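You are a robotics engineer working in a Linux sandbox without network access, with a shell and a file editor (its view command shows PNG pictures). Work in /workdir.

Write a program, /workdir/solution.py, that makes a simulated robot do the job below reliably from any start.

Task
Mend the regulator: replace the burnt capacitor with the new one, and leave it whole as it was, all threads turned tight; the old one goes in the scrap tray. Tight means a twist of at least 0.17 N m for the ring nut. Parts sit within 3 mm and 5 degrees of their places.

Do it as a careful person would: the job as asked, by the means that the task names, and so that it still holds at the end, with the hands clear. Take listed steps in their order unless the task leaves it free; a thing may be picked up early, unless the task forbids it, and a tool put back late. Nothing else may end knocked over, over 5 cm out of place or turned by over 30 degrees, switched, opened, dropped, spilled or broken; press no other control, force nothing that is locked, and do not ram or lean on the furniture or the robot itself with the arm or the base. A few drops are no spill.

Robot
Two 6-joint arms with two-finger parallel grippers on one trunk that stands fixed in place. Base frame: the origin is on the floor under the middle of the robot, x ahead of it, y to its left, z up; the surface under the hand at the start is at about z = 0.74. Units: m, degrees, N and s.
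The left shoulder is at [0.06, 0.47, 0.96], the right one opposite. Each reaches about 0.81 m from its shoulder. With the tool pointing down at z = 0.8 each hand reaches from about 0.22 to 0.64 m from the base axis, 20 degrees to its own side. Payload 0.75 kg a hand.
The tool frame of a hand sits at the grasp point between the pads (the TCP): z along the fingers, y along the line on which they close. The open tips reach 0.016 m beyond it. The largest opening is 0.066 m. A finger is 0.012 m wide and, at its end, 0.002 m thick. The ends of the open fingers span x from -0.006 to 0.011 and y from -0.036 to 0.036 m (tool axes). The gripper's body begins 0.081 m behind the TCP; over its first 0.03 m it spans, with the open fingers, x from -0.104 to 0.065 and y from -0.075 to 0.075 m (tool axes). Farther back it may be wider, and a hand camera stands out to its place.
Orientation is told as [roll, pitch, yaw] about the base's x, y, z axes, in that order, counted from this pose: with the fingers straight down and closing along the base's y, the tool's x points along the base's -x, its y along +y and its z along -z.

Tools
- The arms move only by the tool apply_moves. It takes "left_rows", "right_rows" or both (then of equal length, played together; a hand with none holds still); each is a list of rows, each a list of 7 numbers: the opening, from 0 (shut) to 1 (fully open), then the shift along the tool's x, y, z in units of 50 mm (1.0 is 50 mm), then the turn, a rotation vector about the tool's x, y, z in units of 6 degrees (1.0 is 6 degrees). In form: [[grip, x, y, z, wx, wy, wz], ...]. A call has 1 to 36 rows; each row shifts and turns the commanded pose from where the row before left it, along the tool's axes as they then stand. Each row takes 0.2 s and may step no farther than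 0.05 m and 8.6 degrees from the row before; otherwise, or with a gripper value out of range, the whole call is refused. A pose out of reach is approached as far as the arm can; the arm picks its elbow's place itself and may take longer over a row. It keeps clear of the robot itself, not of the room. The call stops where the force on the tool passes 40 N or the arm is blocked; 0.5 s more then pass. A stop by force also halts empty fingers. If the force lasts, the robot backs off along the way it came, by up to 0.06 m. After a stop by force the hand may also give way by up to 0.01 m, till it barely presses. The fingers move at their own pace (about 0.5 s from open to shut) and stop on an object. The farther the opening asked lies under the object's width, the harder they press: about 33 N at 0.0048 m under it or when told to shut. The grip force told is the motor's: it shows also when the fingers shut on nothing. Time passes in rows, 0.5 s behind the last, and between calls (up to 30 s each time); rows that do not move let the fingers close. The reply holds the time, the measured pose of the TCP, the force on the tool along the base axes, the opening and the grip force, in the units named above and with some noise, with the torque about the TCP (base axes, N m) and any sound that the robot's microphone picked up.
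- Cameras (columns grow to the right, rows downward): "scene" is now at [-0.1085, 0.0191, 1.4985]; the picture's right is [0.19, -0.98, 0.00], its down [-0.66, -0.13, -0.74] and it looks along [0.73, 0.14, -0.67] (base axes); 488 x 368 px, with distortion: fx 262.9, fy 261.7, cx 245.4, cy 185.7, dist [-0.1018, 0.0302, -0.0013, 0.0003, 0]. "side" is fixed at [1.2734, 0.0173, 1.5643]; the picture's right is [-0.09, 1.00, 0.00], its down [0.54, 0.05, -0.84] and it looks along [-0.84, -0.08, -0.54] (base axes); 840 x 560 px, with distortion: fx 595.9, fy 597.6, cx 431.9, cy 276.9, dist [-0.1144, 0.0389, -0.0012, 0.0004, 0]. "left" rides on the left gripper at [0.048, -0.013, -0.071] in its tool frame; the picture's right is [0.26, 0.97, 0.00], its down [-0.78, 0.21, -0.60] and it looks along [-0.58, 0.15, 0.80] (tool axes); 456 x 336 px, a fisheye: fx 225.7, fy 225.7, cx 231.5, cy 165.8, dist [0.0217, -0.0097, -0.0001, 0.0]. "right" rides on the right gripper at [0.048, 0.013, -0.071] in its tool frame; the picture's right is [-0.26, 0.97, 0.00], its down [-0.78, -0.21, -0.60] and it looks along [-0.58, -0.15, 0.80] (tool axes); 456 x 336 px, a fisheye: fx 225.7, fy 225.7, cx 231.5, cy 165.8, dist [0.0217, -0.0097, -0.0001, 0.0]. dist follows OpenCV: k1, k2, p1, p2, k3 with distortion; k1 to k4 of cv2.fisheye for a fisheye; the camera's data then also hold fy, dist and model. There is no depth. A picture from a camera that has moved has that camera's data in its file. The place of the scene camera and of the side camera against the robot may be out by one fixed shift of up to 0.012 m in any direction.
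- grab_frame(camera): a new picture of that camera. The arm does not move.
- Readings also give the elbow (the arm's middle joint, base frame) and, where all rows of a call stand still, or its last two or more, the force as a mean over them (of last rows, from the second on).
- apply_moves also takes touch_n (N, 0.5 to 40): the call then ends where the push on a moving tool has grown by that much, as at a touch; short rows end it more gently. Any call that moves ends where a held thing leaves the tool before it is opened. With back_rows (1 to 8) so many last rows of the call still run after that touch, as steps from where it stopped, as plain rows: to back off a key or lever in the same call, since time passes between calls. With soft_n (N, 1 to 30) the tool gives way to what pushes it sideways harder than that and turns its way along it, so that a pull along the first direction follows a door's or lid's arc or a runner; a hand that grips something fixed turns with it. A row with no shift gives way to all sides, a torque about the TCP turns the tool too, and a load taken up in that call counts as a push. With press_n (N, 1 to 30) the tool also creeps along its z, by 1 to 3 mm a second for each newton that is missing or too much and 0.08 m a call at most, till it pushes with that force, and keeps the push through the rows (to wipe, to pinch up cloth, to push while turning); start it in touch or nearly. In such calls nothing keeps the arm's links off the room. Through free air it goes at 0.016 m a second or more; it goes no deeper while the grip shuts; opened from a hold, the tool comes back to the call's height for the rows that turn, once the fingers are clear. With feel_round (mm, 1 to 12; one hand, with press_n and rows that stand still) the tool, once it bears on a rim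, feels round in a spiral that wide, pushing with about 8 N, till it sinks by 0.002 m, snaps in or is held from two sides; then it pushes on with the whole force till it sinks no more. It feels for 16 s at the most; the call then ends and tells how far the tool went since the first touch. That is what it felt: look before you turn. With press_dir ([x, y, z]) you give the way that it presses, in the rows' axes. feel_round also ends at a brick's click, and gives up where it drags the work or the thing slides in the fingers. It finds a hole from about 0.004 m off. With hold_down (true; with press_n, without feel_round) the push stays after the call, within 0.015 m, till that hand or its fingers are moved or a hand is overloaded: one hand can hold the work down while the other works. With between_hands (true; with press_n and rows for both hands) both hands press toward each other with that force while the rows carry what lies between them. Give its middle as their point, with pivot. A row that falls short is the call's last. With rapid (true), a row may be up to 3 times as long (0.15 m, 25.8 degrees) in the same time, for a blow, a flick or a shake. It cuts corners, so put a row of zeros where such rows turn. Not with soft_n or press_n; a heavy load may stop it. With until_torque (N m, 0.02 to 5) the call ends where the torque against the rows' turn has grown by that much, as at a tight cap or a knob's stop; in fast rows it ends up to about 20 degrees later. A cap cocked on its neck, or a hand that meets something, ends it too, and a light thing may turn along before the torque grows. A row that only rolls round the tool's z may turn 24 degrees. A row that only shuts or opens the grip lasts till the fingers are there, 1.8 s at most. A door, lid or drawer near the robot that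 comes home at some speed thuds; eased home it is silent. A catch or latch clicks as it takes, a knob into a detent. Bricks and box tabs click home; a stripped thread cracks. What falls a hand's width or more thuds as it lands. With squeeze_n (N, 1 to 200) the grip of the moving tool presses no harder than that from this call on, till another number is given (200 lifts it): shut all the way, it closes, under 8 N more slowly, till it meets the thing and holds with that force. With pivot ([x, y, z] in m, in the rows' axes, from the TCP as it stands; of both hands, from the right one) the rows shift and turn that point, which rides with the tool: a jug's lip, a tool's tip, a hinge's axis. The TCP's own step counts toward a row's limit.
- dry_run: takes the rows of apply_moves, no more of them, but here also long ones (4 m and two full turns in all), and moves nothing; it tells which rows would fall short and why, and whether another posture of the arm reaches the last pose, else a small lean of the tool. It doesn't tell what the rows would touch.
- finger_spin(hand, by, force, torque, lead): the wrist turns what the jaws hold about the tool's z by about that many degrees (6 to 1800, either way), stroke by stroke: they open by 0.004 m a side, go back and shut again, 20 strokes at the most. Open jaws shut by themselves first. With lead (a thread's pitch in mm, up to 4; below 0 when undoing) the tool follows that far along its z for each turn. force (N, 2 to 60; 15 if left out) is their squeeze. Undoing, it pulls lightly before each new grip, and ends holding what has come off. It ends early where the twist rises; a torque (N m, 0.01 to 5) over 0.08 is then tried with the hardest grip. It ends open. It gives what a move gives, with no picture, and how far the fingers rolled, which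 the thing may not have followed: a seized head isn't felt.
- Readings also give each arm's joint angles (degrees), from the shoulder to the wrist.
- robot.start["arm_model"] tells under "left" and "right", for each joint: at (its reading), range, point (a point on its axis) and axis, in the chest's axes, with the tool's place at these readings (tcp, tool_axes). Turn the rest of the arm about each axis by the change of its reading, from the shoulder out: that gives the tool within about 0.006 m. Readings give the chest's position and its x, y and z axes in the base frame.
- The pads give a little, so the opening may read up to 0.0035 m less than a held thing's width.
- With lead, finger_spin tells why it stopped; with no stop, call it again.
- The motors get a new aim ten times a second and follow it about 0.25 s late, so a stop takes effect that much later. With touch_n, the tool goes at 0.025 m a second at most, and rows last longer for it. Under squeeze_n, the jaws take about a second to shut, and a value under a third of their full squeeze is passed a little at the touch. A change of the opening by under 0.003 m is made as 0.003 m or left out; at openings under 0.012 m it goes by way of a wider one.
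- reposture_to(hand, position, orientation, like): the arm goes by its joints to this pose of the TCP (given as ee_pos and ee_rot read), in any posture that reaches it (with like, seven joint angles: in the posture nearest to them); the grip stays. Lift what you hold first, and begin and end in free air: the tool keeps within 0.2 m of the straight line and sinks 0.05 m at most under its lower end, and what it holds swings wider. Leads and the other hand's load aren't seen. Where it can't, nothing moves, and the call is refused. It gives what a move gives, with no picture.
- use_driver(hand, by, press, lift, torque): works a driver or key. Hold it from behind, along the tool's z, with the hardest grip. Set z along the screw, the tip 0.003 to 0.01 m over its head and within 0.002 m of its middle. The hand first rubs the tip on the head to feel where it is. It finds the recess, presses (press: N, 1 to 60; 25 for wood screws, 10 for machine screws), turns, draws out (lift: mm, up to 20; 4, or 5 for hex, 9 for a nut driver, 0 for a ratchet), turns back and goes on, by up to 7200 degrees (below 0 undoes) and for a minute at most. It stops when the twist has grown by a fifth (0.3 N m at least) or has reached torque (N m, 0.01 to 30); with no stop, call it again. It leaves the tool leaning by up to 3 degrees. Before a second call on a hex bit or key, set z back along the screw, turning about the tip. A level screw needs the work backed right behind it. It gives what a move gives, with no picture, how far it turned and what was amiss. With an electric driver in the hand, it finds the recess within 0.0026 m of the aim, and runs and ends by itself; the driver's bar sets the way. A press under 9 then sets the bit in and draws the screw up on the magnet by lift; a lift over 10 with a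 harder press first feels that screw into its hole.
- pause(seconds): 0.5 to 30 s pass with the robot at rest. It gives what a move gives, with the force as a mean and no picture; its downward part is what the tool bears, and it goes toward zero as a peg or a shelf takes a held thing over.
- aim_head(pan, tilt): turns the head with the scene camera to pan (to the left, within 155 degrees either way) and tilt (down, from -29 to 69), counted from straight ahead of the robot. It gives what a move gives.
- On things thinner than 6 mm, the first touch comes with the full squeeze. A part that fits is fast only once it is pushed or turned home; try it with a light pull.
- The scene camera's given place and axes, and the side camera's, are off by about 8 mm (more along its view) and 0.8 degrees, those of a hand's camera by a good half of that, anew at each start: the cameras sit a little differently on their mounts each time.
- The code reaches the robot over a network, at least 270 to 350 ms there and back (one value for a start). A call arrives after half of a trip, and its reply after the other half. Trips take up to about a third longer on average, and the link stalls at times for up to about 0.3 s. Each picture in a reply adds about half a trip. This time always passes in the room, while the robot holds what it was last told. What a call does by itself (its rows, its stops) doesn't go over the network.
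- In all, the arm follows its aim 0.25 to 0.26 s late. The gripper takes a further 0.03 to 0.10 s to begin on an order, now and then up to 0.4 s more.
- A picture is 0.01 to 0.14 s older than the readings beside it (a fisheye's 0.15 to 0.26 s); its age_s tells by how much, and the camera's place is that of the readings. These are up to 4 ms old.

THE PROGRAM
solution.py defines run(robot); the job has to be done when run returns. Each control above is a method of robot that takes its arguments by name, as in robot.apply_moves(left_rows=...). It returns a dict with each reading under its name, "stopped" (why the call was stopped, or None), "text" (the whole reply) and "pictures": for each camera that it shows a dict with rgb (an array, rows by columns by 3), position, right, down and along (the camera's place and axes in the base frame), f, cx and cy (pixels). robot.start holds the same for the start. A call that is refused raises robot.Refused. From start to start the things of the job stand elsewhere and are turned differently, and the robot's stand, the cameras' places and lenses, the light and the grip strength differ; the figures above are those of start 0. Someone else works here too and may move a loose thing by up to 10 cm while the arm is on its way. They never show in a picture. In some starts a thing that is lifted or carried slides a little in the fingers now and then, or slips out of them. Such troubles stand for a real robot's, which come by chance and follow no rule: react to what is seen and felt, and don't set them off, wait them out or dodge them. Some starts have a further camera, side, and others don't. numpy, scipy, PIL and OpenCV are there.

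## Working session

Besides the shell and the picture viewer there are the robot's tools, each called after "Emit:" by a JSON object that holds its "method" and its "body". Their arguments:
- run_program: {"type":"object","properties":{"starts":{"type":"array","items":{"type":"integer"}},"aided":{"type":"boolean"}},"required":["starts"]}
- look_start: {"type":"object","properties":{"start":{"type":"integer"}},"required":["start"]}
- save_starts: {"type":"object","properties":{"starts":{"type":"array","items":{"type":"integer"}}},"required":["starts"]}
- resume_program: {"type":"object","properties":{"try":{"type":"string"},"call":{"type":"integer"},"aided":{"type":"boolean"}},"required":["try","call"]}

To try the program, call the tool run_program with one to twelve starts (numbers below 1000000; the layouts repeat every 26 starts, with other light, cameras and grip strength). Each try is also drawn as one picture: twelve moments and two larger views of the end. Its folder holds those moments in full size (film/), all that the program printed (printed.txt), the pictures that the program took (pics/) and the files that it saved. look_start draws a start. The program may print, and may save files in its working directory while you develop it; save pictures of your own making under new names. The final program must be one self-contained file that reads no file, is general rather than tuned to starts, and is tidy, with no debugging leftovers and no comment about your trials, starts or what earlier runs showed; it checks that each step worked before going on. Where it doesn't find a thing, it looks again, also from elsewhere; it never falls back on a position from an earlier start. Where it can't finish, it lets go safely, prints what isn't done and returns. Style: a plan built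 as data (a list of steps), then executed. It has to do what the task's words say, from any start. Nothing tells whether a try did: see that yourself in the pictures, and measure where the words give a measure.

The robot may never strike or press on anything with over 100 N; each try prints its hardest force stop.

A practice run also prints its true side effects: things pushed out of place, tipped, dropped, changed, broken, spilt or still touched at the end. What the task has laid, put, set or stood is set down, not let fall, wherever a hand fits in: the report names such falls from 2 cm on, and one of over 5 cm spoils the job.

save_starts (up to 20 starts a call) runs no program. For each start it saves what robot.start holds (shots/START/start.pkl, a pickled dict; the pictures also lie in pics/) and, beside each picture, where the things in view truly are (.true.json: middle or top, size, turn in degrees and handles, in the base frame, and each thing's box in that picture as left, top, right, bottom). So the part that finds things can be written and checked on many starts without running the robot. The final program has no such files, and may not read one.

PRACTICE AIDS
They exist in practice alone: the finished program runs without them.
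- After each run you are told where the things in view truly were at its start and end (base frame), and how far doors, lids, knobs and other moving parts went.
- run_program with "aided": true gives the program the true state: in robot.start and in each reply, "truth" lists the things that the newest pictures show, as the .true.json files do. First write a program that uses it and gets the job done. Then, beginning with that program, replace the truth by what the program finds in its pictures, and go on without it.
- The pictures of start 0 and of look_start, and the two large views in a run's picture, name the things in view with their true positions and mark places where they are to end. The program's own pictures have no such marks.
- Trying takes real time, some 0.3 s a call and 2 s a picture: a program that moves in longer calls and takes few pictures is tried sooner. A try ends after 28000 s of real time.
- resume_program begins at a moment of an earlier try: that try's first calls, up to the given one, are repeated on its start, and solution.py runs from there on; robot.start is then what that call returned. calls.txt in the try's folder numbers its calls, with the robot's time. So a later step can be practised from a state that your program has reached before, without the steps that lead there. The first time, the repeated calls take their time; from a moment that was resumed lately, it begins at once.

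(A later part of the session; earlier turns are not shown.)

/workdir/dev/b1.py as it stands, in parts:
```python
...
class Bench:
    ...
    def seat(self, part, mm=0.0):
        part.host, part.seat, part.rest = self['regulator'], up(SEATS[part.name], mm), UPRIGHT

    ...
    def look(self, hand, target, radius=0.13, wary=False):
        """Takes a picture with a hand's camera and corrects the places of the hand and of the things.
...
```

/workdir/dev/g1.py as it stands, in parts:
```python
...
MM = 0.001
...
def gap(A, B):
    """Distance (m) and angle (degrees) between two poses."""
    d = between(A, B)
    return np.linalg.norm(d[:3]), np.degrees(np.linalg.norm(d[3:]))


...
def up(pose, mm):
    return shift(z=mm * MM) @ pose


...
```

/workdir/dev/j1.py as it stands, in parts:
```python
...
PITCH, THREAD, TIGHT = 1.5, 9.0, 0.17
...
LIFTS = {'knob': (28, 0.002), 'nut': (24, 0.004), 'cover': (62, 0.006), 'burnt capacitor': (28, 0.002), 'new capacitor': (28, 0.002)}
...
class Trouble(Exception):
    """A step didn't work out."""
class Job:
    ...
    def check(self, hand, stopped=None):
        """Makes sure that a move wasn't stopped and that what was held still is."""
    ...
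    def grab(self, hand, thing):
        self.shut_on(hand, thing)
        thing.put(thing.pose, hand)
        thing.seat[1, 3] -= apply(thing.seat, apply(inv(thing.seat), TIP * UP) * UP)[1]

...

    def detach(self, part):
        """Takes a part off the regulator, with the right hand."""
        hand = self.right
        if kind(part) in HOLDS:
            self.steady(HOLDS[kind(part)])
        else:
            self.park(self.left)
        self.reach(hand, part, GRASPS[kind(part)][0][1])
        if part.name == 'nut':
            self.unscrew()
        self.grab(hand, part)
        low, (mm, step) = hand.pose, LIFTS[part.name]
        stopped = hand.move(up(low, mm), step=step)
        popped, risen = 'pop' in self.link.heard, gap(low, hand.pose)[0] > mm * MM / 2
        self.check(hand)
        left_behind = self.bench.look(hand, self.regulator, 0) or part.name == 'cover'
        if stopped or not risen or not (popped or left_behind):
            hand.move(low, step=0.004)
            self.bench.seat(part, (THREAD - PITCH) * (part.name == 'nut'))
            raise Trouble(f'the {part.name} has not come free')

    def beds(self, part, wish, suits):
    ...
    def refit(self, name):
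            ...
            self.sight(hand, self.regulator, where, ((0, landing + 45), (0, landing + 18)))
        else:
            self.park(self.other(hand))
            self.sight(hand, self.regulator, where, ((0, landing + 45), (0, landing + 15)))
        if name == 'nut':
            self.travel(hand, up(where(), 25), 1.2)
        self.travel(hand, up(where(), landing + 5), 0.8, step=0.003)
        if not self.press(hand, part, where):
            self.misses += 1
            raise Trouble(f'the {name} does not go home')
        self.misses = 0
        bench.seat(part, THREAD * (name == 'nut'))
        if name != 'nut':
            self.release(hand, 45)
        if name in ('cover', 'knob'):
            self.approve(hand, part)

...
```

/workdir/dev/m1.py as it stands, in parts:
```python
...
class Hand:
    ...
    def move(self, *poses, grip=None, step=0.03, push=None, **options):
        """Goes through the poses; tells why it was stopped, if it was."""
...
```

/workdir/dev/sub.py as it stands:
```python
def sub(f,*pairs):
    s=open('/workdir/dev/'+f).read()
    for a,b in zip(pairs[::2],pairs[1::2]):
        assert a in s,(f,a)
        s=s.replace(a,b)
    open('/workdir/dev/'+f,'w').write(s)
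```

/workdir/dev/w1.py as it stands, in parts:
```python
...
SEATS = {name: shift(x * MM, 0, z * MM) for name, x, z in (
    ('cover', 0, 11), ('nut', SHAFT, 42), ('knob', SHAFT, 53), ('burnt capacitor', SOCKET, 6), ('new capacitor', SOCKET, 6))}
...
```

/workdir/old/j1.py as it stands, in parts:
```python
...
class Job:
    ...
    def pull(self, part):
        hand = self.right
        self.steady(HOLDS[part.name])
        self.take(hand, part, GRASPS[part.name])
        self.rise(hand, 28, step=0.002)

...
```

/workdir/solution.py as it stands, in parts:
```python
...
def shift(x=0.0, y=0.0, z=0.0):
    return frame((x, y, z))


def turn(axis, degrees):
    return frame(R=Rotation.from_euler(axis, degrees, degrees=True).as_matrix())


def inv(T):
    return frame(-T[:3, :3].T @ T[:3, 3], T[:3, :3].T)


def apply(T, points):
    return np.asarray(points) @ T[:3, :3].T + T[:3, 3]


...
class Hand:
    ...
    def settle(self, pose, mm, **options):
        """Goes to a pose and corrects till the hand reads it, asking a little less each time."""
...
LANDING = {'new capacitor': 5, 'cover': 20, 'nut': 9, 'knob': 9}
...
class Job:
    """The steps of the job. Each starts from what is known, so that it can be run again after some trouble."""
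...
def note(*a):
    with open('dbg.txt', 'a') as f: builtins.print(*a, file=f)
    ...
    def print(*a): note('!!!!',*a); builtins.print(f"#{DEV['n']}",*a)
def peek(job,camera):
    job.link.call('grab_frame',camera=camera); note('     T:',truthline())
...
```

```bash
cd /workdir; cat dev/m1.py dev/w1.py
```

```text
# ---------------------------------------------------------------- arms

JOINTS = [0, 1, 3, 4, 5, 6]
WRIST, REACH = 0.2, 0.57
PLATE = (0.184, 0.853)  # x and z of the front edge of the plate that carries the arms, with the room that they keep to it
OPENING = 0.066
GIVE = np.radians([0.3, 0.32, 0.28, 0.4, 0.4, 0.0])
DRAG = np.radians([[-0.04, -1.07, -0.38, -0.04, -0.1, 0.0], [0.04, 0.59, 0.35, 0.04, 0.1, 0.0]])


class Arm:
    """The kinematics of one arm."""

    def __init__(self, start, side):
        model = start['arm_model'][side]
        chest = frame(start['chest position'], nearest_rotation(np.array(start['chest axes']).T))
        self.at, self.range = np.radians(model['at'])[JOINTS], np.radians(model['range'])[JOINTS]
        self.points = apply(chest, np.array(model['point'])[JOINTS])
        self.axes = unit(np.array(model['axis'])[JOINTS]) @ chest[:3, :3].T
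        self.tool = chest @ frame(model['tcp'], nearest_rotation(np.array(model['tool_axes']).T))
        self.shoulder = self.points[1]

    def chain(self, q):
        """The tool's pose and its Jacobian."""
        R, t, axes, points = np.eye(3), np.zeros(3), np.empty((6, 3)), np.empty((6, 3))
        for j in range(6):
            axes[j], points[j] = R @ self.axes[j], R @ self.points[j] + t
            R = R @ cv2.Rodrigues(self.axes[j] * (q[j] - self.at[j]))[0]
            t = points[j] - R @ self.points[j]
        T = frame(t, R) @ self.tool
        return T, np.vstack([np.cross(axes, T[:3, 3] - points).T, axes.T])

    def forward(self, q):
        return self.chain(q)[0]

    def solve(self, T, q):
        for _ in range(25):
            now, J = self.chain(q)
            miss = between(now, T)
            if abs(miss).max() < 2e-6:
                break
            step = np.linalg.solve(J.T @ J + 1e-5 * np.eye(6), J.T @ miss)
            q = q + step * min(1.0, 0.3 / abs(step).max())
        return q

    def stretch(self, T):
        """How far the wrist is from the shoulder with the tool at T."""
        return np.linalg.norm(apply(T, [0, 0, -WRIST]) - self.shoulder)


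def line(A, B, step, degrees=5.5):
    """Poses on the straight way from A to B, without A."""
    dist, angle = gap(A, B)
    n = max(1, int(np.ceil(max(dist / step, angle / degrees))))
    return [nudged(A, between(A, B) * (i + 1) / n) for i in range(n)]


class Hand:
    """Moves one hand to true poses, making up for the joints' friction and for the errors of their readings.
    skew holds those errors as all pictures so far tell them, offset as the last picture does."""

    def __init__(self, link, start, side):
        self.link, self.side, self.arm = link, side, Arm(start, side)
        self.offset, self.skew, self.looked = np.zeros(6), np.zeros(6), False
        self.drag, self.grip = DRAG.copy(), 1.0
        self.update(start)
        pic = Picture(start['pictures'][side])
        self.mount = fit_mount(pic, inv(self.read) @ pic.told, self.width)[0]

    def update(self, reply):
        value = lambda name: np.array(reply[f'{self.side}_{name}'], float)
        self.read = frame(value('ee_pos'), Rotation.from_euler('xyz', value('ee_rot'), degrees=True).as_matrix()) @ DOWN
        self.q = self.arm.solve(self.read, np.radians(value('joint angles'))[JOINTS])
        self.force, self.torque = value('wrist_force'), value('ft_torque')
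        self.width = float(value('width'))

    @property
    def pose(self):
        return self.arm.forward(self.q + self.offset)

    def posture(self, pose):
        """The joint angles for a pose, with the elbow up and the wrist bent down."""
        q = self.arm.solve(pose, np.radians([45, 35, 80, 0, 60, 0]))
        if q[4] < 0:
            q = self.arm.solve(pose, q * [1, 1, 1, 1, -1, 1] + [0, 0, 0, np.pi, 0, np.pi])
        return wrap(q - self.offset, 2 * np.pi)

    def strain(self, pose):
        """Above 1 where a pose is out of reach, too near the end of a joint's range or the plate, or has the wrist nearly straight."""
        q = self.posture(pose)
        room = np.minimum(q - self.arm.range[:, 0], self.arm.range[:, 1] - q).min()
        overlap = (PLATE - apply(self.arm.forward(q), gripper_points(OPENING))[:, ::2]).min(1).max()
        return max(self.arm.stretch(pose) / REACH, 1.1 - room, 1.25 - q[4], 1 + 8 * overlap)

    def halfway(self, pose):
        """A pose between the present one and another, turned the way round that the wrist can follow."""
        return frame((self.pose[:3, 3] + pose[:3, 3]) / 2, self.arm.forward((self.q + self.posture(pose)) / 2 + self.offset)[:3, :3])

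    def lead(self):
        """How far each joint's aim lies beyond the joint, judged by its motor's torque."""
        T, J = self.arm.chain(self.q)
        lever = J[:3, :3].T - np.cross(J[3:, :3].T, WRIST * T[:3, 2])
        return -GIVE * np.r_[lever @ self.force, J[3:, 3:].T @ self.torque]

    def rows(self, path, grip, push):
        """Rows that take the hand along a path of true poses and end with a push, and each joint's last travel."""
        q, lead = self.q, self.lead()
        aims, travel = [self.arm.forward(q + lead)], np.zeros(6)
        for i, pose in enumerate(path):
            step = self.arm.solve(pose, q + self.offset) - self.offset - q
            travel = np.where(step * travel > 0, travel + step, step)
            lead = lead + (np.where(step > 0, self.drag[1], self.drag[0]) - lead) * np.minimum(0.85, abs(travel) / np.radians(0.15))
            if i == 0:
                aims += line(aims[-1], self.arm.forward(q + lead), 0.04)
            q = q + step
            aims += line(aims[-1], self.arm.forward(q + lead), 0.048, 8.0)
        if push is not None:
            strain = GIVE * (self.arm.chain(q)[1][:3].T @ push)
            lead = lead + (np.where(strain > 0, self.drag[1], self.drag[0]) - lead) * np.minimum(1, abs(strain) / np.radians(0.3))
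            aims += line(aims[-1], self.arm.forward(q + lead + strain), 0.005)
        return steps(aims, grip), travel

    def send(self, rows, **options):
        for i in range(0, len(rows), 36):
            reply = self.link.call('apply_moves', **{self.side + '_rows': rows[i:i + 36]}, **options)
            if reply['stopped']:
                break
        self.grip = rows[-1][0]
        return reply['stopped']

    def move(self, *poses, grip=None, step=0.03, push=None, **options):
        """Goes through the poses; tells why it was stopped, if it was."""
        path = [self.pose]
        for pose in poses:
            path += line(path[-1], pose, step)
        rows, travel = self.rows(path[1:], self.grip if grip is None else grip, push)
        stopped = self.send(rows + [row(rows[-1][0])] * 2, **options)
        if not stopped and not options and push is None:
            seen = np.clip(self.lead(), DRAG[0] - np.radians(0.5), DRAG[1] + np.radians(0.5))
            for k, moved in enumerate((travel < -np.radians(1), travel > np.radians(1))):
                self.drag[k, 1:3] += 0.5 * (moved * (seen - self.drag[k]))[1:3]
        return stopped

    def settle(self, pose, mm, **options):
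        """Goes to a pose and corrects till the hand reads it, asking a little less each time."""
        for allowed in mm * np.linspace(1, 2.6, 9):
            stopped = self.move(pose, **options)
            miss = between(self.pose, pose)
            if stopped or (np.linalg.norm(miss[:3] * [1, 1, 0.7]) < allowed * MM and gap(self.pose, pose)[1] < 0.6 * allowed):
                break
        return stopped

    def ease(self):
        """Takes the strain out of the joints, so that the hand doesn't jump when it lets go."""
        aim = self.arm.forward(self.q + self.lead())
        return self.send(steps([aim] + line(aim, self.arm.forward(self.q), 0.01), self.grip))

    def roll(self, degrees, pace=20, **options):
        """Rolls about the tool's own axis, clockwise as seen from the wrist, by at most pace degrees a row."""
        n = int(abs(degrees) / (pace + 0.1)) + 1
        return self.send([row(self.grip, spin=(0, 0, np.radians(degrees) / n))] * n, **options)

    def fingers(self, width, **options):
        return self.send([row(min(1.0, width / OPENING))], **options)


def row(grip, move=(0, 0, 0), spin=(0, 0, 0)):
    return [float(v) for v in (grip, *np.divide(move, 0.05), *np.degrees(spin) / 6)]


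def steps(aims, grip):
    return [row(grip, s[:3, 3], rotvec(s[:3, :3])) for s in (inv(a) @ b for a, b in zip(aims, aims[1:]))]


class Link:
    """Passes calls to the robot and their readings to the hands."""

    def __init__(self, robot):
        self.robot, self.heard, self.time = robot, '', 0.0
        self.hands = [Hand(self, robot.start, side) for side in ('left', 'right')]

    def call(self, name, **arguments):
        reply = getattr(self.robot, name)(**arguments)
        self.time = reply.get('time_s', self.time)
        self.heard = ' '.join(line for line in reply['text'].splitlines() if line.startswith('heard'))
        for hand in self.hands:
            if hand.side + '_ee_pos' in reply:
                hand.update(reply)
        return reply


# ---------------------------------------------------------------- the things of the job

TABLE_TOP, BOARD_TOP = 0.74, 0.764
SHAFT, SOCKET = 30.0, -22.0
BELLY = 18.5 * MM
DIGITS = [(30, -21.5, 2.3, 'red ink'), (11.6, -10.7, 1.1, 'ink'), (11.1, 10.8, 2.3, 'ink'),
          (30, 21.5, 2.3, 'ink'), (48.6, 10.8, 2.2, 'ink')]


def walls(x, y, height, thick, floor, material, **options):
    """An open box."""
    return [Box(a, b, (0, height), material, **options) for a, b in (
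        ((-x, x), (y - thick, y)), ((-x, x), (-y, thick - y)), ((x - thick, x), (-y, y)), ((-x, thick - x), (-y, y)))
    ] + [Box((-x, x), (-y, y), (0, floor), material, 0)]


# Each thing's origin is the middle of its foot; x runs along the regulator, toward its knob.
SHAPES = {
    'table': [Box((-2000, 2000), (-2000, 2000), (-10, 0), 'table', 0)],
    'board': [Box((-300, 300), (-160, 160), (0, 24), 'board', 8, 'board edge')],
    'tray': [Box((-55, 55), (-44.3, 44.3), (0, 24), 'red', corner=10), Box((-30, 30), (-44.5, -44), (5, 20), 'white', 0)],
    'regulator': walls(60, 29, 11, 2.8, 2, 'slate') + [
        Box((-49, 49), (-25, 25), (2, 5), 'green'), Box((-34.9, -9.1), (-21.9, 21.9), (5, 16), 'white', 2),
        Box((-47.7, -38.5), (-12, 12), (5, 14), 'blue', 2), Drum(13, (5, 29.5), 'black', 2, SHAFT),
        Drum(9.5, (29, 38), 'black', 0, SHAFT), Drum(6.2, (38, 51), 'white', 1.5, SHAFT), Drum(2.9, (51, 62), 'white', 1.5, SHAFT)],
    'cover': [Box((-60.2, 60.2), (-29.2, 29.2), (0, 31), 'cream', sides='shaded cream'), Drum(6.1, (31, 31.05), 'ink', 1.5, SHAFT)] + [
        Box((x - w, x + w), (y - 4.1, y + 4.1), (31, 31.05), ink, 2, corner=0.5) for x, y, w, ink in DIGITS],
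    'nut': [Drum(12.2, (0, 8.7), 'polished brass', sides='brass'), Drum(6.35, (8.7, 8.8), 'hole', 1.0)],
    'knob': [Drum(14.5, (0, 14.7), 'gloss', sides='black'), Box((-1.0, 1.4), (-13.5, -3), (15.8, 16.2), 'white', 1.0)],
    'burnt capacitor': [Box((-8.7, 8.7), (-17.6, 17.6), (6, 31), 'brown', 1.5)],
    'new capacitor': [Box((-9, 9), (-18, 18), (6, 31), 'gloss', 1.5)],
}
# Seen from above, the new capacitor's sides mirror what lies under it, and only its top face can be trusted.
TOP_FACE = [Box((-8.8, 8.8), (-17.8, 17.8), (30.95, 31), 'gloss', 1.5, corner=0.8)]
SIZES = {'board': (600, 320, 24), 'tray': (110, 90, 24), 'regulator': (120, 58, 62), 'cover': (120, 58, 31), 'nut': (25, 25, 9),
         'knob': (30, 30, 16), 'burnt capacitor': (18, 36, 31), 'new capacitor': (18, 36, 31)}
SEATS = {name: shift(x * MM, 0, z * MM) for name, x, z in (
    ('cover', 0, 11), ('nut', SHAFT, 42), ('knob', SHAFT, 53), ('burnt capacitor', SOCKET, 6), ('new capacitor', SOCKET, 6))}

# The ways in which a thing may rest on a surface, each with the swing of yaw that covers all its looks.
UPRIGHT, LYING, UPTURNED = np.eye(4), shift(BELLY, 0, 9 * MM) @ turn('y', -90), shift(z=31 * MM) @ turn('y', 180)
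RESTS = {'board': [(UPRIGHT, 20)], 'tray': [(UPRIGHT, 90)], 'regulator': [(UPRIGHT, 180)], 'cover': [(UPRIGHT, 180)],
         'nut': [(UPRIGHT, 0)], 'knob': [(UPRIGHT, 180)], 'burnt capacitor': [(LYING, 90), (UPTURNED, 90)],
         'new capacitor': [(up(UPRIGHT, 2), 90), (LYING, 90), (UPTURNED, 90)]}


# The print on a capacitor's broad sides, a character to the millimetre. It tells which end of a lying capacitor is its top.
PRINT = """
..####....####.........#####..
...####...###.....#..#.###....
....###...####....#..#####....
...###....#####...##.#######..
..###.......###...########....
..####.##.####....#######.....
...###.....###.....###........
..............................
..............................
..............................
.....##..###..####...##...#...
.....#######..####...##..##...
....########.##..#....##.##...
...#####.######..#....####....
...######..#######.....###....
....#########.####.....###....
.........###...##.......#.....
"""


def read_print(pic, camera, pose):
    """Seeks the print on a capacitor that lies near a pose, either way round. Gives its likeness and the capacitor's pose by it."""
    marks = np.pad([[c == '#' for c in text] for text in PRINT.split()], ((2, 1), (0, 0))).astype(np.float32)
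    marks = cv2.GaussianBlur(cv2.resize(marks, None, fx=2, fy=2), (0, 0), 1.2)
    z, y = np.mgrid[19.75:-20:-0.5, -24.75:25:0.5]
    face, found = np.stack([9 + 0 * y, y, z], -1) * MM, []
    for yaw in np.add.outer((0, 180), range(-9, 10, 3)).flat:
        middle = pose @ shift(z=BELLY) @ turn('x', yaw)
        uv = pic.project(apply(inv(camera) @ middle, face))
        shade = features(pic.sample(uv))[..., 0]
        likeness = cv2.matchTemplate(shade, marks, cv2.TM_CCOEFF_NORMED)
        v, u = np.unravel_index(likeness.argmax(), likeness.shape)
        found.append((likeness.max(), middle @ shift(0, (u - 20) * MM / 2, (20 - v) * MM / 2 - BELLY)))
    return max(found, key=lambda f: f[0])


def gripper_shapes(width):
    """A rough hull of a gripper in its tool's axes, to tell what it hides from the other hand's camera."""
    w = width / 2 / MM
    return [Box(x, (-y, y), z, 'unknown', 0) for x, y, z in (
        ((-8, 13), w + 8, (0, 18)), ((-15, 17), w + 16, (-20, 0)), ((-32, 27), w + 26, (-70, -20)),
        ((-32, 32), 78, (-120, -62)), ((-106, 67), 35, (-200, -78)))]


def gripper_points(width):
    """Points on the underside of a gripper (fingers, rail, motor and camera), in its tool's axes."""
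    body = [np.mgrid[a:b:5j, -y:y:5j, -81:-80].reshape(3, -1).T * MM for a, b, y in ((-30, 30, 75), (-104, 65, 35))]
    return np.vstack(finger_hulls(width) + body)


class Thing:
    """A rigid thing. Its seat is its pose on its host: the regulator, a hand, or the room (None)."""

    def __init__(self, name):
        self.name, self.shapes, self.size = name, SHAPES[name], np.array(SIZES.get(name, (0, 0, 0))) * MM
        self.host, self.seat, self.rest, self.fallen = None, None, UPRIGHT, False

    @property
    def pose(self):
        return self.seat if self.host is None else self.host.pose @ self.seat

    @property
    def root(self):
        return self.host.root if isinstance(self.host, Thing) else self

    @property
    def hull(self):
        return apply(self.pose, corners(self.size * [-0.5, -0.5, 0], self.size * [0.5, 0.5, 1]))

    def covers(self, points, margin=0.0):
        """Which points lie over or under this thing."""
        pose = self.pose
        local = ((points - apply(pose, self.size * UP / 2)) * [1, 1, 0]) @ pose[:3, :3]
        return (abs(local) < np.maximum(self.size / 2 + margin, 1e-3)).all(-1)

    def put(self, pose, host=None):
        self.host, self.seat = host, pose if host is None else inv(host.pose) @ pose
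```

```bash
cd /workdir; cat dev/mk.sh dev/fin.sh; cat dev/harness.py; cat dev/x4.py; cat dev/inject.txt; ls
```

```text
cd /workdir/dev; cat g1.py v1.py f1.py m1.py w1.py b1.py j1.py harness.py "$@" > ../solution.py
cd /workdir/dev; cat g1.py v1.py f1.py m1.py w1.py b1.py j1.py > ../solution.py


# ================================================================ DEV HARNESS
import builtins, pickle, time, os, traceback
np.set_printoptions(suppress=True, linewidth=220, precision=1)
def note(*a):
    with open('dbg.txt', 'a') as f: builtins.print(*a, file=f)
def rpy(T): return Rotation.from_matrix((T @ DOWN)[:3, :3]).as_euler('xyz', degrees=True)
def fmt(T): return f'{T[:3,3]*1000}{rpy(T)}'
def fmo(T): return f"{T[:3,3]*1000}{Rotation.from_matrix(T[:3,:3]).as_euler('xyz', degrees=True)}"
def mmdeg(d): return np.r_[d[:3]*1000, np.degrees(d[3:])]
DEV = {'n': 0, 'truth': None, 'pics': 0}
_call = Link.call
def call(self, name, **a):
    r = _call(self, name, **a); DEV['n'] += 1
    if r.get('truth'): DEV['truth'] = r['truth']
    DEV['text'] = r['text']
    s = f"#{DEV['n']} {name[:6]} t={r.get('time_s')}"
    for h in self.hands:
        if (h.side + '_rows' in a or a.get('hand') == h.side) and name != 'dry_run':
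            s += f" {h.side[0].upper()}{len(a.get(h.side + '_rows', []))} {fmt(h.pose)} F{h.force} T{np.round(h.torque*100).astype(int)} w{h.width*1000:.1f} g{r[h.side+'_grasp_force']:.0f}"
    s += ' ' + ' '.join(f'{k}={np.round(v,2) if not isinstance(v,str) else v}' for k, v in a.items() if 'rows' not in k)
    extra = [l for l in r['text'].split('\n') if l.strip() and not l.startswith(('left_', 'right_', 'time_s', 'chest', 'head', 'left joints', 'right joints'))]
    note(s, ('STOP ' + str(r['stopped'])[:100]) if r.get('stopped') else '', extra if extra and name != 'grab_frame' else '')
    return r
Link.call = call
def truth(name): return [t for t in DEV['truth'] if t['name'] == name and 'centre' in t][0]
def checkpoint(job, tag):
    robot, job.link.robot = job.link.robot, None
    def plain(o):
        return o
    with open(f"ck_{DEV['n']:03d}_{tag}.pkl", 'wb') as f:
        P = pickle.Pickler(f); P.persistent_id = lambda o: o.__name__ if isinstance(o, type) and globals().get(o.__name__) is o and o.__module__ == __name__ else None
        P.dump((job, DEV))
    job.link.robot = robot
    note(f"== checkpoint {DEV['n']} {tag}")
def restore(robot, path):
    with open(path, 'rb') as f:
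        U = pickle.Unpickler(f); U.persistent_load = lambda n: globals()[n]
        job, dev = U.load()
    DEV.update(dev); job.link.robot = robot
    for n,t in job.bench.things.items(): t.shapes=SHAPES[n]
    return job
def draw(pic, camera, scene, only=None, sc=2, gamma=0.8):
    im = cv2.resize(((pic.rgb[:, :, ::-1] / 255.) ** gamma * 255).astype(np.uint8), None, fx=sc, fy=sc, interpolation=cv2.INTER_CUBIC)
    cs, _ = cv2.findContours(cv2.resize(pic.blocked.astype(np.uint8), None, fx=sc, fy=sc, interpolation=cv2.INTER_NEAREST), cv2.RETR_LIST, cv2.CHAIN_APPROX_SIMPLE); cv2.drawContours(im, cs, -1, (255, 100, 0), 1)
    for shapes, pose in (only or scene):
        P, D, ch = outline(pic, camera, shapes, pose, scene)
        if not len(P): continue
        for u, c in zip((pic.project(apply(inv(camera) @ pose, P)) + 0.5) * sc - 0.5, ch): cv2.circle(im, tuple(np.round(u * 16).astype(int)), 12, (0, 255, 0) if c.any() else (255, 0, 255), -1, cv2.LINE_AA, 4)
    return im
def grid(ims, cols=2, out='/workdir/v/a.png'):
    ims = list(ims); h = max(i.shape[0] for i in ims); w = max(i.shape[1] for i in ims)
    ims = [cv2.copyMakeBorder(i, 0, h - i.shape[0], 0, w - i.shape[1], 0) for i in ims]
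    while len(ims) % cols: ims.append(np.zeros_like(ims[0]))
    cv2.imwrite(out, np.vstack([np.hstack(ims[i:i + cols]) for i in range(0, len(ims), cols)]))

NAMES={'brown job board':'board','scrap tray':'tray','regulator base':'regulator','regulator cover':'cover','ring nut':'nut','speed knob':'knob','burnt capacitor':'burnt capacitor','new capacitor':'new capacitor'}
def tposes(truth):
    return {NAMES[t['name']]:(standing(*t['centre'][:2],t['foot_top_z'][0],t['yaw']),t.get('tilt',0)) for t in truth or [] if t['name'] in NAMES and 'foot_top_z' in t and 'centre' in t}
def truthline():
    tp=tposes(DEV['truth'])
    out=[]
    for n,(p,t) in tp.items():
        if n in('board','tray'): continue
        if 'regulator' in tp and n in SEATS and gap(p,tp['regulator'][0]@SEATS[n])[0]<.06:
            d=inv(tp['regulator'][0]@SEATS[n])@p; out.append(f"{n[:5]} seat{np.round(d[:3,3]*1e3).astype(int)} y{yaw_of(d):.0f} t{t}")
        else: out.append(f"{n[:5]} {np.round(p[:3,3]*1e3).astype(int)} y{yaw_of(p):.0f} t{t}")
    return ' | '.join(out)
if 'Bench' in globals():
    _look,_align,_grip,_picture,_search,_inspect=Bench.look,Bench.align,Bench.check_grip,Bench.picture,Bench.search,Bench.inspect
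    def picture(self,hand):
        pic=_picture(self,hand)
        if DEV['truth']: note('     T:',truthline())
        return pic
    def align(self,*a):
        r=_align(self,*a); DEV['scores']={t.name[:5]:round(s,2) for t,s in r[0].items()}; return r
    def search(self,pic,camera,thing,*a):
        t0=time.process_time(); r=_search(self,pic,camera,thing,*a); note('     search',thing.name,None if r[1] is None else fmo(r[1]@inv(r[2])),round(r[0],2),'lying' if r[1] is not None and r[2][2,2]<.5 else '',f'{time.process_time()-t0:.1f}s'); return r
    def check_grip(self,pic,hand):
        t=self.held(hand); b=t.seat; r=_grip(self,pic,hand); note('     grip',t.name,round(r,2),'moved',mmdeg(between(b,t.seat)),'seat',t.seat[:3,3]*1e3); return r
    def inspect(self,hand,part):
        r=_inspect(self,hand,part); note('     inspect',part.name,round(r,2),mmdeg(between(SEATS[part.name],part.seat))); return r
    def look(self,hand,target,*a):
        before={n:(t.host.name if isinstance(t.host,Thing) else t.host.side if t.host else None,t.seat,t.rest) for n,t in self.things.items()}
        hs=[(h.q,h.offset,h.looked,h.width,h.mount,h.skew) for h in self.link.hands]; was=inv(target.pose)@hand.pose; cov=self.cov.copy()
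        r=_look(self,hand,target,*a); pic=self.latest
        tp=tposes(DEV['truth'])
        note('     look',hand.side,target.name,r,DEV['scores'],'eps',mmdeg(between(hand.arm.forward(hand.q+hand.skew),hand.pose)),'rel',mmdeg(between(was,inv(target.pose)@hand.pose)),'err',mmdeg(between(tp[target.name][0],target.pose))[[0,1,5]] if target.name in tp else '')
        cv2.imwrite(f"l_{DEV['n']:03d}.jpg",draw(pic,hand.pose@hand.mount,self.scene(hand)))
        pickle.dump((pic.data,hand.side,target.name,a,before,hs,DEV['truth'],cov),open(f"k_{DEV['n']:03d}.pkl",'wb'))
        return r
    Bench.look,Bench.align,Bench.check_grip,Bench.picture,Bench.search,Bench.inspect=look,align,check_grip,picture,search,inspect
    _attempt,_recover=Job.attempt,Job.recover
    def attempt(self,step,*a,**k):
        note('=====',step,a)
        try: r=_attempt(self,step,*a,**k)
        except Exception: note(traceback.format_exc()); raise
        self.bench.latest=None; checkpoint(self,step+''.join(x[:4] for x in a)); return r
    def recover(self):
        self.bench.latest=None; checkpoint(self,'trouble'); _recover(self)
    Job.attempt,Job.recover=attempt,recover
    def print(*a): note('!!!!',*a); builtins.print(f"#{DEV['n']}",*a)
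def peek(job,camera):
    job.link.call('grab_frame',camera=camera); note('     T:',truthline())
def play(job,plan):
    for step in plan:
        if not job.attempt(*step): return print('NOT DONE',step)
# injected troubles, for testing the recovery
_run=run
def run(robot):
    todo=eval(open('/workdir/dev/inject.txt').read())
    for i,plan in enumerate(todo):
        try: os.mkdir(f'/workdir/dev/lock/{i}'); break
        except FileExistsError: continue
    builtins.print('INJECT',plan); note('INJECT',plan)
    plan=list(plan); state={'step':None}
    att=Job.attempt
    def attempt(self,step,*a,**k):
        state['step']=' '.join((step,*a)); state['job']=self
        return att(self,step,*a,**k)
    Job.attempt=attempt
    send=Hand.send
    def snd(self,rows,**o):
        job=state.get('job')
        if job and job.bench.held(self) and len(rows)>=7 and np.abs(np.array(rows)[:,1:3]).sum()>1.0:
            for p in plan:
                if p[0]==state['step'] and p[1]=='drop':
                    plan.remove(p); k=max(1,int((len(rows)-2)*p[2]))
                    send(self,rows[:k]); send(self,[row(min(1,self.width/OPENING+.25))]); send(self,[row(0)])
                    note('INJECTED drop'); return 'the held thing left the tool'
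        return send(self,rows,**o)
    Hand.send=snd
    press=Job.press
    def prs(self,hand,part,where):
        for p in plan:
            if p[0]==state['step'] and p[1]=='turn':
                plan.remove(p); w=where; where=lambda: self.regulator.pose@SEATS[part.name]@turn('z',p[2])@inv(part.seat)
                hand.settle(up(where(),14),0.8); note('INJECTED turn')
        return press(self,hand,part,where)
    Job.press=prs
    _run(robot)
[[('refit knob','turn',7),('remove burnt capacitor','drop',.1)],
 [('refit knob','turn',-7),('refit new capacitor','drop',.1)],
 [('refit nut','drop',.5),('bring','drop',.1)],
 [('replace','drop',.5)],
 [('refit new capacitor','drop',.9),('replace','drop',.1)],
 [('remove burnt capacitor','drop',.3),('refit nut','drop',.9)],
]
dev
old
pics
runs
shots
solution.py
start0
v
```

```bash
cd /workdir; cat dev/x7.py; cat dev/sub.py; cat dev/h.sh; ls runs | tail -30; ls runs/047_start1 | grep ck_; sed -n 275,290p dev/j1.py
```

```text
def run(robot):
    builtins.print('\n'.join(l for l in robot.start['text'].splitlines() if not l.startswith(('left','chest','head'))))
    r=robot.grab_frame(camera='right'); DEV['truth']=r['truth']; builtins.print(truthline())
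    for t in r['truth']:
        if 'capac' in t['name'] or 'base' in t['name']: builtins.print({k:v for k,v in t.items() if k!='box'})
def sub(f,*pairs):
    s=open('/workdir/dev/'+f).read()
    for a,b in zip(pairs[::2],pairs[1::2]):
        assert a in s,(f,a)
        s=s.replace(a,b)
    open('/workdir/dev/'+f,'w').write(s)
# h.sh run from to [width] : lines of dbg.txt between two call numbers
awk -v a=$2 -v b=$3 '/^#[0-9]+ /{n=substr($1,2)+0} n>=a&&n<=b' runs/$1/dbg.txt | grep -v grab_f | sed -E "s/(${5:-burnt}) (seat)?\[[^]]*\] y-?[0-9]+ t(0|90)( \| |$)//g; s/ +/ /g; s/\[ /[/g; s/apply_ //; s/\(the readings.*//" | cut -c1-${4:-200}
046_start0
046_start1
046_start2
046_start3
046_start4
046_start6
047_start0
047_start1
047_start2
047_start3
047_start4
047_start6
048_start61
048_start62
048_start63
048_start64
048_start65
048_start66
048_start67
048_start68
048_start69
048_start70
048_start71
048_start72
049_start62
049_start64
049_start65
050_start62
051_start62
052_start62
ck_006_survey.pkl
ck_024_bring.pkl
ck_047_removeknob.pkl
ck_191_removenut.pkl
ck_210_removecove.pkl
ck_289_refitcove.pkl
ck_331_refitnut.pkl
ck_451_fasten.pkl
ck_455_trouble.pkl
ck_461_trouble.pkl
ck_467_trouble.pkl
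ck_473_trouble.pkl
ck_479_trouble.pkl
ck_485_trouble.pkl
ck_491_trouble.pkl
ck_497_trouble.pkl
ck_503_refitknob.pkl
            raise Trouble('the regulator did not stay in place')
        self.check(hand, hand.settle(self.nut_pose(yaw), 1.5))
        self.shut_on(hand, self.bench['nut'])

    def wind(self, degrees):
        """Notes that the nut was turned up its thread. Gives its height above its seat (mm)."""
        nut = self.bench['nut']
        height = np.clip((nut.seat - SEATS['nut'])[2, 3] / MM + degrees / 360 * PITCH, 0, THREAD)
        self.bench.seat(nut, height)
        return height

    def unscrew(self):
        hand, (near, far) = self.right, STROKE
        for stroke in range(int((THREAD - self.wind(0)) / PITCH * 360 / (far - near)) + 3):
            self.grip_nut(near, stroke % 4 == 1)
            self.check(hand, hand.roll(near - far))
```

```bash
cd /workdir/dev; mkdir -p bak052; cp g1.py v1.py f1.py m1.py w1.py b1.py j1.py bak052/
cat > /tmp/e.py <<'EOF'
from sub import sub
sub('j1.py',
'''    def detach(self, part):
        """Takes a part off the regulator, with the right hand."""
''','''    def pull(self, hand, part):
        """Lifts a held part off the regulator. If it sticks, or the regulator comes along, the hand goes back down."""
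        low, (mm, step) = hand.pose, LIFTS[part.name]
        height = (part.pose - self.regulator.pose @ SEATS[part.name])[2, 3] / MM
        stopped = hand.move(up(low, mm), step=step)
        popped, risen = 'pop' in self.link.heard, gap(low, hand.pose)[0] > mm * MM / 2
        self.check(hand)
        left_behind = self.bench.look(hand, self.regulator, 0) or part.name == 'cover'
        if stopped or not risen or not (popped or left_behind):
            hand.move(low, step=0.004)
            self.bench.seat(part, np.clip(height, 0, THREAD - PITCH))
            raise Trouble(f'the {part.name} has not come free')

    def detach(self, part):
        """Takes a part off the regulator, with the right hand."""
''',
'''        self.grab(hand, part)
        low, (mm, step) = hand.pose, LIFTS[part.name]
        stopped = hand.move(up(low, mm), step=step)
        popped, risen = 'pop' in self.link.heard, gap(low, hand.pose)[0] > mm * MM / 2
        self.check(hand)
        left_behind = self.bench.look(hand, self.regulator, 0) or part.name == 'cover'
        if stopped or not risen or not (popped or left_behind):
            hand.move(low, step=0.004)
            self.bench.seat(part, (THREAD - PITCH) * (part.name == 'nut'))
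            raise Trouble(f'the {part.name} has not come free')
''','''        self.grab(hand, part)
        self.pull(hand, part)
''',
'''            self.misses += 1
            raise Trouble''','''            self.misses += 1
            if name not in ('cover', 'nut'):
                self.pull(hand, part)
            raise Trouble''')
EOF
PYTHONPATH=. python3 /tmp/e.py; ls ../runs/046_start*/ck_* ../runs/047_start*/ck_* | grep -i "removeburn\|refitnew\|fasten"; ls ../runs | head -150 | tr '\n' ' '; cat ../runs/048_start62/printed.txt; cat x5.py x6.py
```

```text
../runs/046_start0/ck_460_fasten.pkl
../runs/046_start2/ck_474_fasten.pkl
../runs/046_start3/ck_521_fasten.pkl
../runs/046_start4/ck_572_fasten.pkl
../runs/047_start0/ck_476_fasten.pkl
../runs/047_start1/ck_451_fasten.pkl
../runs/047_start2/ck_454_fasten.pkl
../runs/047_start3/ck_494_fasten.pkl
../runs/047_start4/ck_489_fasten.pkl
../runs/047_start6/ck_484_fasten.pkl
003_start0 004_start0 005_start0 006_start1 006_start6 006_start8 007_start0 007_start10 007_start4 007_start9 008_start0 009_start0 010_start0 011_start0 012_start0 013_start0 014_start0 015_start0 016_start0 017_start0 018_start0 019_start0 020_start0 021_start0 022_start0 023_start0 024_start0 025_start0 026_start0 027_start0 028_start1 028_start2 028_start6 029_start1 029_start2 029_start8 030_start0 030_start10 030_start11 030_start3 030_start4 030_start6 030_start7 030_start8 031_start12 031_start13 031_start14 031_start15 031_start16 031_start17 031_start18 031_start19 031_start20 031_start21 031_start5 031_start9 032_start15 032_start17 032_start20 032_start22 032_start23 032_start24 032_start25 032_start5 033_start24 034_start26 034_start27 034_start28 034_start29 034_start30 034_start31 034_start32 034_start33 034_start34 034_start35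 034_start36 034_start5 035_start31 036_start31 037_start31 038_start31 039_start37 039_start38 039_start39 039_start40 039_start41 039_start42 040_start31 041_start43 041_start44 041_start45 041_start46 041_start47 041_start48 042_start49 042_start50 042_start51 042_start52 042_start53 042_start54 042_start55 042_start56 042_start57 042_start58 042_start59 042_start60 043_start5 044_start5 045_start0 045_start1 045_start2 045_start3 045_start4 045_start6 046_start0 046_start1 046_start2 046_start3 046_start4 046_start6 047_start0 047_start1 047_start2 047_start3 047_start4 047_start6 048_start61 048_start62 048_start63 048_start64 048_start65 048_start66 048_start67 048_start68 048_start69 048_start70 048_start71 048_start72 049_start62 049_start64 049_start65 050_start62 051_start62 052_start62 refit new capacitor: the new capacitor has been moved
refit new capacitor: the new capacitor does not go home
refit new capacitor: the regulator is not where it was
refit new capacitor: the regulator was not found
refit new capacitor: the regulator was not found
refit new capacitor: the regulator was not found
refit new capacitor: the regulator was not found
refit new capacitor: the regulator was not found
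refit new capacitor: the regulator was not found
refit new capacitor: the regulator was not found
Not done: refit new capacitor, refit cover, refit nut, fasten, refit knob, replace, withdraw
def run(robot):
    job=Job(robot); h=job.right
    h.move(standing(.36,-.25,.9,-45)@DOWN)
    def ok(p):
        s=inv(h.read)@p
        r=robot.dry_run(right_rows=[row(1,s[:3,3],rotvec(s[:3,:3]))])
        return 'right hand would fall short' not in r, r.get('right hand would fall short')
    for y,z,yaw,tilt,roll in [(-.3,.772,-90,0,0),(-.1,.772,-90,0,0),(-.3,.758,-90,0,0),(-.3,.80,-90,0,0),(-.3,.83,-90,0,0),(-.3,.87,-90,0,0),(-.2,.758,0,0,0),(-.2,.758,0,15,0),(-.2,.758,0,-15,0),(-.2,.758,-45,0,0),(-.2,.758,45,0,0),(-.2,.758,180,0,0),(-.2,.758,-90,15,0),(-.2,.758,-135,15,0),(-.3,.772,-90,0,10),(-.3,.772,-90,0,20)]:
        lo,hi=.17,.31; why=None
        for _ in range(6):
            x=(lo+hi)/2; p=shift(x,y,z)@turn('y',roll)@turn('z',yaw)@turn('y',tilt)@DOWN
            o,w=ok(p)
            if o: hi=x
            else: lo=x; why=w
        p=shift(hi,y,z)@turn('y',roll)@turn('z',yaw)@turn('y',tilt)@DOWN
        P=apply(p,gripper_points(OPENING)); i=P[:,0].argmin()
        builtins.print(y,z,yaw,tilt,roll,'limit',round(hi,3),'hull',P[i]*1e3,'wrist',apply(p,[0,0,-.2])*1e3,round(h.strain(p),2),(why or '')[14:60])
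def run(robot):
    cases=[(.228,.213,.215,0),(.232,.22,.222,35),(.236,.228,.23,-30),(.24,.235,.218,-60),(.226,.24,.24,15),(.245,.216,.225,70)]
    for i,case in enumerate(cases):
        try: os.mkdir(f'/workdir/dev/lock/{i}'); break
        except FileExistsError: continue
    builtins.print('CASE',case)
    job=Job(robot); b=job.bench
    play(job,PLAN[:5])
    def put(name,grips,pose):
        part=b[name]; note('===== put',name)
        try: job.take(part,[('right',g) for g in grips],[pose]); job.set_down(part,lambda:pose)
        except Trouble as e: print('put',name,e); job.recover()
    put('cover',[g for g in (shift(z=17*MM)@turn('x',r)@grasp(0,0) for r in (16,-16)) if (b['cover'].pose@g)[0,2]<0],standing(case[0],-.31,TABLE_TOP,-90))
    put('nut',[grasp(2,90,20,pad=2)],standing(case[1],-.2,TABLE_TOP,-90))
    put('knob',[grasp(3.5,90-case[3],20,pad=2)],standing(case[2],-.12,TABLE_TOP,-90+case[3]))
    peek(job,'right')
    play(job,PLAN[7:])
```

```bash
cd /workdir/dev; cat > x8.py <<'EOF'
# injected wrong grip estimates, to make a part jam
_run=run
def run(robot):
    todo=[{'new capacitor':(5,0),'knob':(0,25)},{'new capacitor':(-5,0),'knob':(6,0)},{'new capacitor':(3.5,0),'knob':(0,-14)},{'new capacitor':(-3.5,0),'knob':(-6,0)},
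          {'new capacitor':(6.5,0),'knob':(9,0)},{'new capacitor':(-6.5,0),'knob':(-9,0)}]
    for i,plan in enumerate(todo):
        try: os.mkdir(f'/workdir/dev/lock/{i}'); break
        except FileExistsError: continue
    builtins.print('INJECT',plan); note('INJECT',plan)
    press=Job.press
    def prs(self,hand,part,where):
        if part.name in plan:
            sw,yaw=plan.pop(part.name); top=shift(z=part.size[2])
            c=shift(*apply(part.seat,[0,0,part.size[2]]))
            part.seat=c@turn('y',sw)@inv(c)@part.seat@turn('z',yaw)
            hand.settle(up(where(),LANDING[part.name]+5),0.8); note('INJECTED swing')
            r=press(self,hand,part,where); peek(self,'scene'); return r
        return press(self,hand,part,where)
    Job.press=prs
    _run(robot)
EOF
rm -rf lock/*; sh mk.sh x8.py; python3 -c "import ast;ast.parse(open('/workdir/solution.py').read())"
```

```text
(no output)
```

Emit:
{"method": "run_program", "body": {"starts": [0,1,2,3,4,6], "aided": true}}

```text
start 0: the program ran to its end; ended at 968 s after 519 calls; force stops 0; side effects: none; picture: runs/053_start0/film.png
truly, at the start (base frame, m): regulator cover middle [0.442, 0.215, 0.79], turned -90.0 degrees; new capacitor middle [0.427, 0.075, 0.781], turned -90.0 degrees; ring nut middle [0.442, 0.185, 0.81], turned -90.0 degrees; speed knob middle [0.442, 0.185, 0.825], turned -90.0 degrees; scrap tray top [0.442, -0.02, 0.768], turned -90.0 degrees; scrap tray middle [0.442, -0.02, 0.776], turned -90.0 degrees; regulator base middle [0.442, 0.215, 0.795], turned -90.0 degrees; brown job board middle [0.527, 0.215, 0.755], turned -90.0 degrees
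truly, at the end (base frame, m): regulator cover middle [0.443, 0.216, 0.79], turned -91.0 degrees; new capacitor middle [0.443, 0.238, 0.785], turned -91.0 degrees; ring nut middle [0.443, 0.186, 0.81], turned 2.0 degrees; speed knob middle [0.443, 0.186, 0.825], turned -92.0 degrees; burnt capacitor middle [0.426, -0.038, 0.777], turned 109.0 degrees; scrap tray top [0.442, -0.02, 0.768], turned -90.0 degrees; regulator base middle [0.443, 0.216, 0.795], turned -91.0 degrees; brown job board middle [0.527, 0.215, 0.755], turned -90.0 degrees; scrap tray middle [0.442, -0.02, 0.776], turned -90.0 degrees
INJECT {'new capacitor': (6.5, 0), 'knob': (9, 0)}
#519 The regulator is mended.

start 1: the program ran to its end; ended at 992 s after 544 calls; force stops 0; side effects: none; picture: runs/053_start1/film.png
truly, at the start (base frame, m): regulator cover middle [0.442, 0.015, 0.79], turned -90.0 degrees; new capacitor middle [0.427, -0.125, 0.781], turned -90.0 degrees; ring nut middle [0.442, -0.015, 0.81], turned -90.0 degrees; speed knob middle [0.442, -0.015, 0.825], turned -90.0 degrees; scrap tray top [0.442, -0.22, 0.768], turned -90.0 degrees; scrap tray middle [0.442, -0.22, 0.776], turned -90.0 degrees; regulator base middle [0.442, 0.015, 0.795], turned -90.0 degrees; brown job board middle [0.527, 0.015, 0.755], turned -90.0 degrees
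truly, at the end (base frame, m): regulator cover middle [0.444, 0.016, 0.79], turned -89.0 degrees; new capacitor middle [0.443, 0.038, 0.785], turned -89.0 degrees; ring nut middle [0.444, -0.014, 0.81], turned 9.0 degrees; speed knob middle [0.444, -0.014, 0.825], turned -89.0 degrees; burnt capacitor middle [0.431, -0.241, 0.777], turned -40.0 degrees; scrap tray top [0.442, -0.22, 0.768], turned -90.0 degrees; scrap tray middle [0.442, -0.22, 0.776], turned -90.0 degrees; regulator base middle [0.444, 0.016, 0.795], turned -89.0 degrees
INJECT {'new capacitor': (5, 0), 'knob': (0, 25)}
#475 refit knob: the knob sits awry
#494 refit knob: the knob sits awry
#544 The regulator is mended.

start 2: the program ran to its end; ended at 902 s after 477 calls; force stops 0; side effects: none; picture: runs/053_start2/film.png
truly, at the start (base frame, m): regulator cover middle [0.492, 0.165, 0.79], turned -90.0 degrees; new capacitor middle [0.477, 0.025, 0.781], turned -90.0 degrees; ring nut middle [0.492, 0.135, 0.81], turned -90.0 degrees; speed knob middle [0.492, 0.135, 0.825], turned -90.0 degrees; scrap tray top [0.492, -0.07, 0.768], turned -90.0 degrees; scrap tray middle [0.492, -0.07, 0.776], turned -90.0 degrees; regulator base middle [0.492, 0.165, 0.795], turned -90.0 degrees; brown job board middle [0.577, 0.165, 0.755], turned -90.0 degrees
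truly, at the end (base frame, m): regulator cover middle [0.493, 0.165, 0.79], turned -90.0 degrees; new capacitor middle [0.493, 0.187, 0.785], turned 90.0 degrees; speed knob middle [0.493, 0.135, 0.825], turned -91.0 degrees; burnt capacitor middle [0.478, -0.092, 0.777], turned -34.0 degrees; scrap tray top [0.492, -0.07, 0.768], turned -90.0 degrees; regulator base middle [0.493, 0.165, 0.795], turned -90.0 degrees; scrap tray middle [0.492, -0.07, 0.776], turned -90.0 degrees; brown job board middle [0.577, 0.165, 0.755], turned -90.0 degrees
INJECT {'new capacitor': (-3.5, 0), 'knob': (-6, 0)}
#236 refit new capacitor: the new capacitor has been moved
#477 The regulator is mended.

start 3: the program ran to its end; ended at 1024 s after 539 calls; force stops 0; side effects: none; picture: runs/053_start3/film.png
truly, at the start (base frame, m): regulator cover middle [0.492, 0.115, 0.79], turned -90.0 degrees; new capacitor middle [0.477, -0.025, 0.781], turned -90.0 degrees; speed knob middle [0.492, 0.085, 0.825], turned -90.0 degrees; scrap tray top [0.492, -0.12, 0.768], turned -90.0 degrees; scrap tray middle [0.492, -0.12, 0.776], turned -90.0 degrees; regulator base middle [0.492, 0.115, 0.795], turned -90.0 degrees; brown job board middle [0.577, 0.115, 0.755], turned -90.0 degrees
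truly, at the end (base frame, m): regulator cover middle [0.492, 0.117, 0.79], turned -90.0 degrees; new capacitor middle [0.491, 0.138, 0.785], turned -90.0 degrees; speed knob middle [0.492, 0.086, 0.825], turned -86.0 degrees; burnt capacitor middle [0.477, -0.137, 0.777], turned -44.0 degrees; scrap tray top [0.492, -0.12, 0.768], turned -90.0 degrees; scrap tray middle [0.492, -0.12, 0.776], turned -90.0 degrees; regulator base middle [0.492, 0.116, 0.795], turned -90.0 degrees; brown job board middle [0.577, 0.115, 0.755], turned -90.0 degrees
INJECT {'new capacitor': (3.5, 0), 'knob': (0, -14)}
#494 refit knob: the knob sits awry
#539 The regulator is mended.

start 4: the program ran to its end; ended at 1102 s after 566 calls; force stops 0; side effects: none; picture: runs/053_start4/film.png
truly, at the start (base frame, m): regulator cover middle [0.442, 0.115, 0.79], turned -90.0 degrees; new capacitor middle [0.427, -0.025, 0.781], turned -90.0 degrees; speed knob middle [0.442, 0.085, 0.825], turned -90.0 degrees; scrap tray top [0.442, -0.12, 0.768], turned -90.0 degrees; scrap tray middle [0.442, -0.12, 0.776], turned -90.0 degrees; regulator base middle [0.442, 0.115, 0.795], turned -90.0 degrees; brown job board middle [0.527, 0.115, 0.755], turned -90.0 degrees
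truly, at the end (base frame, m): regulator cover middle [0.443, 0.116, 0.79], turned -90.0 degrees; new capacitor middle [0.443, 0.139, 0.785], turned -90.0 degrees; speed knob middle [0.443, 0.087, 0.825], turned -91.0 degrees; burnt capacitor middle [0.446, -0.127, 0.777], turned -156.0 degrees; scrap tray top [0.442, -0.12, 0.768], turned -90.0 degrees; scrap tray middle [0.442, -0.12, 0.776], turned -90.0 degrees; regulator base middle [0.443, 0.117, 0.795], turned -90.0 degrees; brown job board middle [0.527, 0.115, 0.755], turned -90.0 degrees
INJECT {'new capacitor': (-5, 0), 'knob': (6, 0)}
#276 refit new capacitor: the new capacitor does not go home
#289 refit new capacitor: the new capacitor does not go home
#303 refit new capacitor: the new capacitor does not go home
#566 The regulator is mended.

start 6: the program ran to its end; ended at 965 s after 514 calls; force stops 0; side effects: none; picture: runs/053_start6/film.png
truly, at the start (base frame, m): regulator cover middle [0.542, 0.215, 0.79], turned -90.0 degrees; new capacitor middle [0.527, 0.075, 0.781], turned -90.0 degrees; ring nut middle [0.542, 0.185, 0.81], turned -90.0 degrees; speed knob middle [0.542, 0.185, 0.825], turned -90.0 degrees; scrap tray top [0.542, -0.02, 0.768], turned -90.0 degrees; scrap tray middle [0.542, -0.02, 0.776], turned -90.0 degrees; regulator base middle [0.542, 0.215, 0.795], turned -90.0 degrees; brown job board middle [0.627, 0.215, 0.755], turned -90.0 degrees
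truly, at the end (base frame, m): regulator cover middle [0.542, 0.215, 0.79], turned -90.0 degrees; new capacitor middle [0.542, 0.237, 0.785], turned -90.0 degrees; speed knob middle [0.542, 0.185, 0.825], turned -93.0 degrees; burnt capacitor middle [0.534, -0.033, 0.777], turned -117.0 degrees; scrap tray top [0.542, -0.02, 0.768], turned -90.0 degrees; regulator base middle [0.542, 0.215, 0.795], turned -90.0 degrees; brown job board middle [0.627, 0.215, 0.755], turned -90.0 degrees; scrap tray middle [0.542, -0.02, 0.776], turned -90.0 degrees
INJECT {'new capacitor': (-6.5, 0), 'knob': (-9, 0)}
#474 refit knob: the knob does not go home
#514 The regulator is mended.
```

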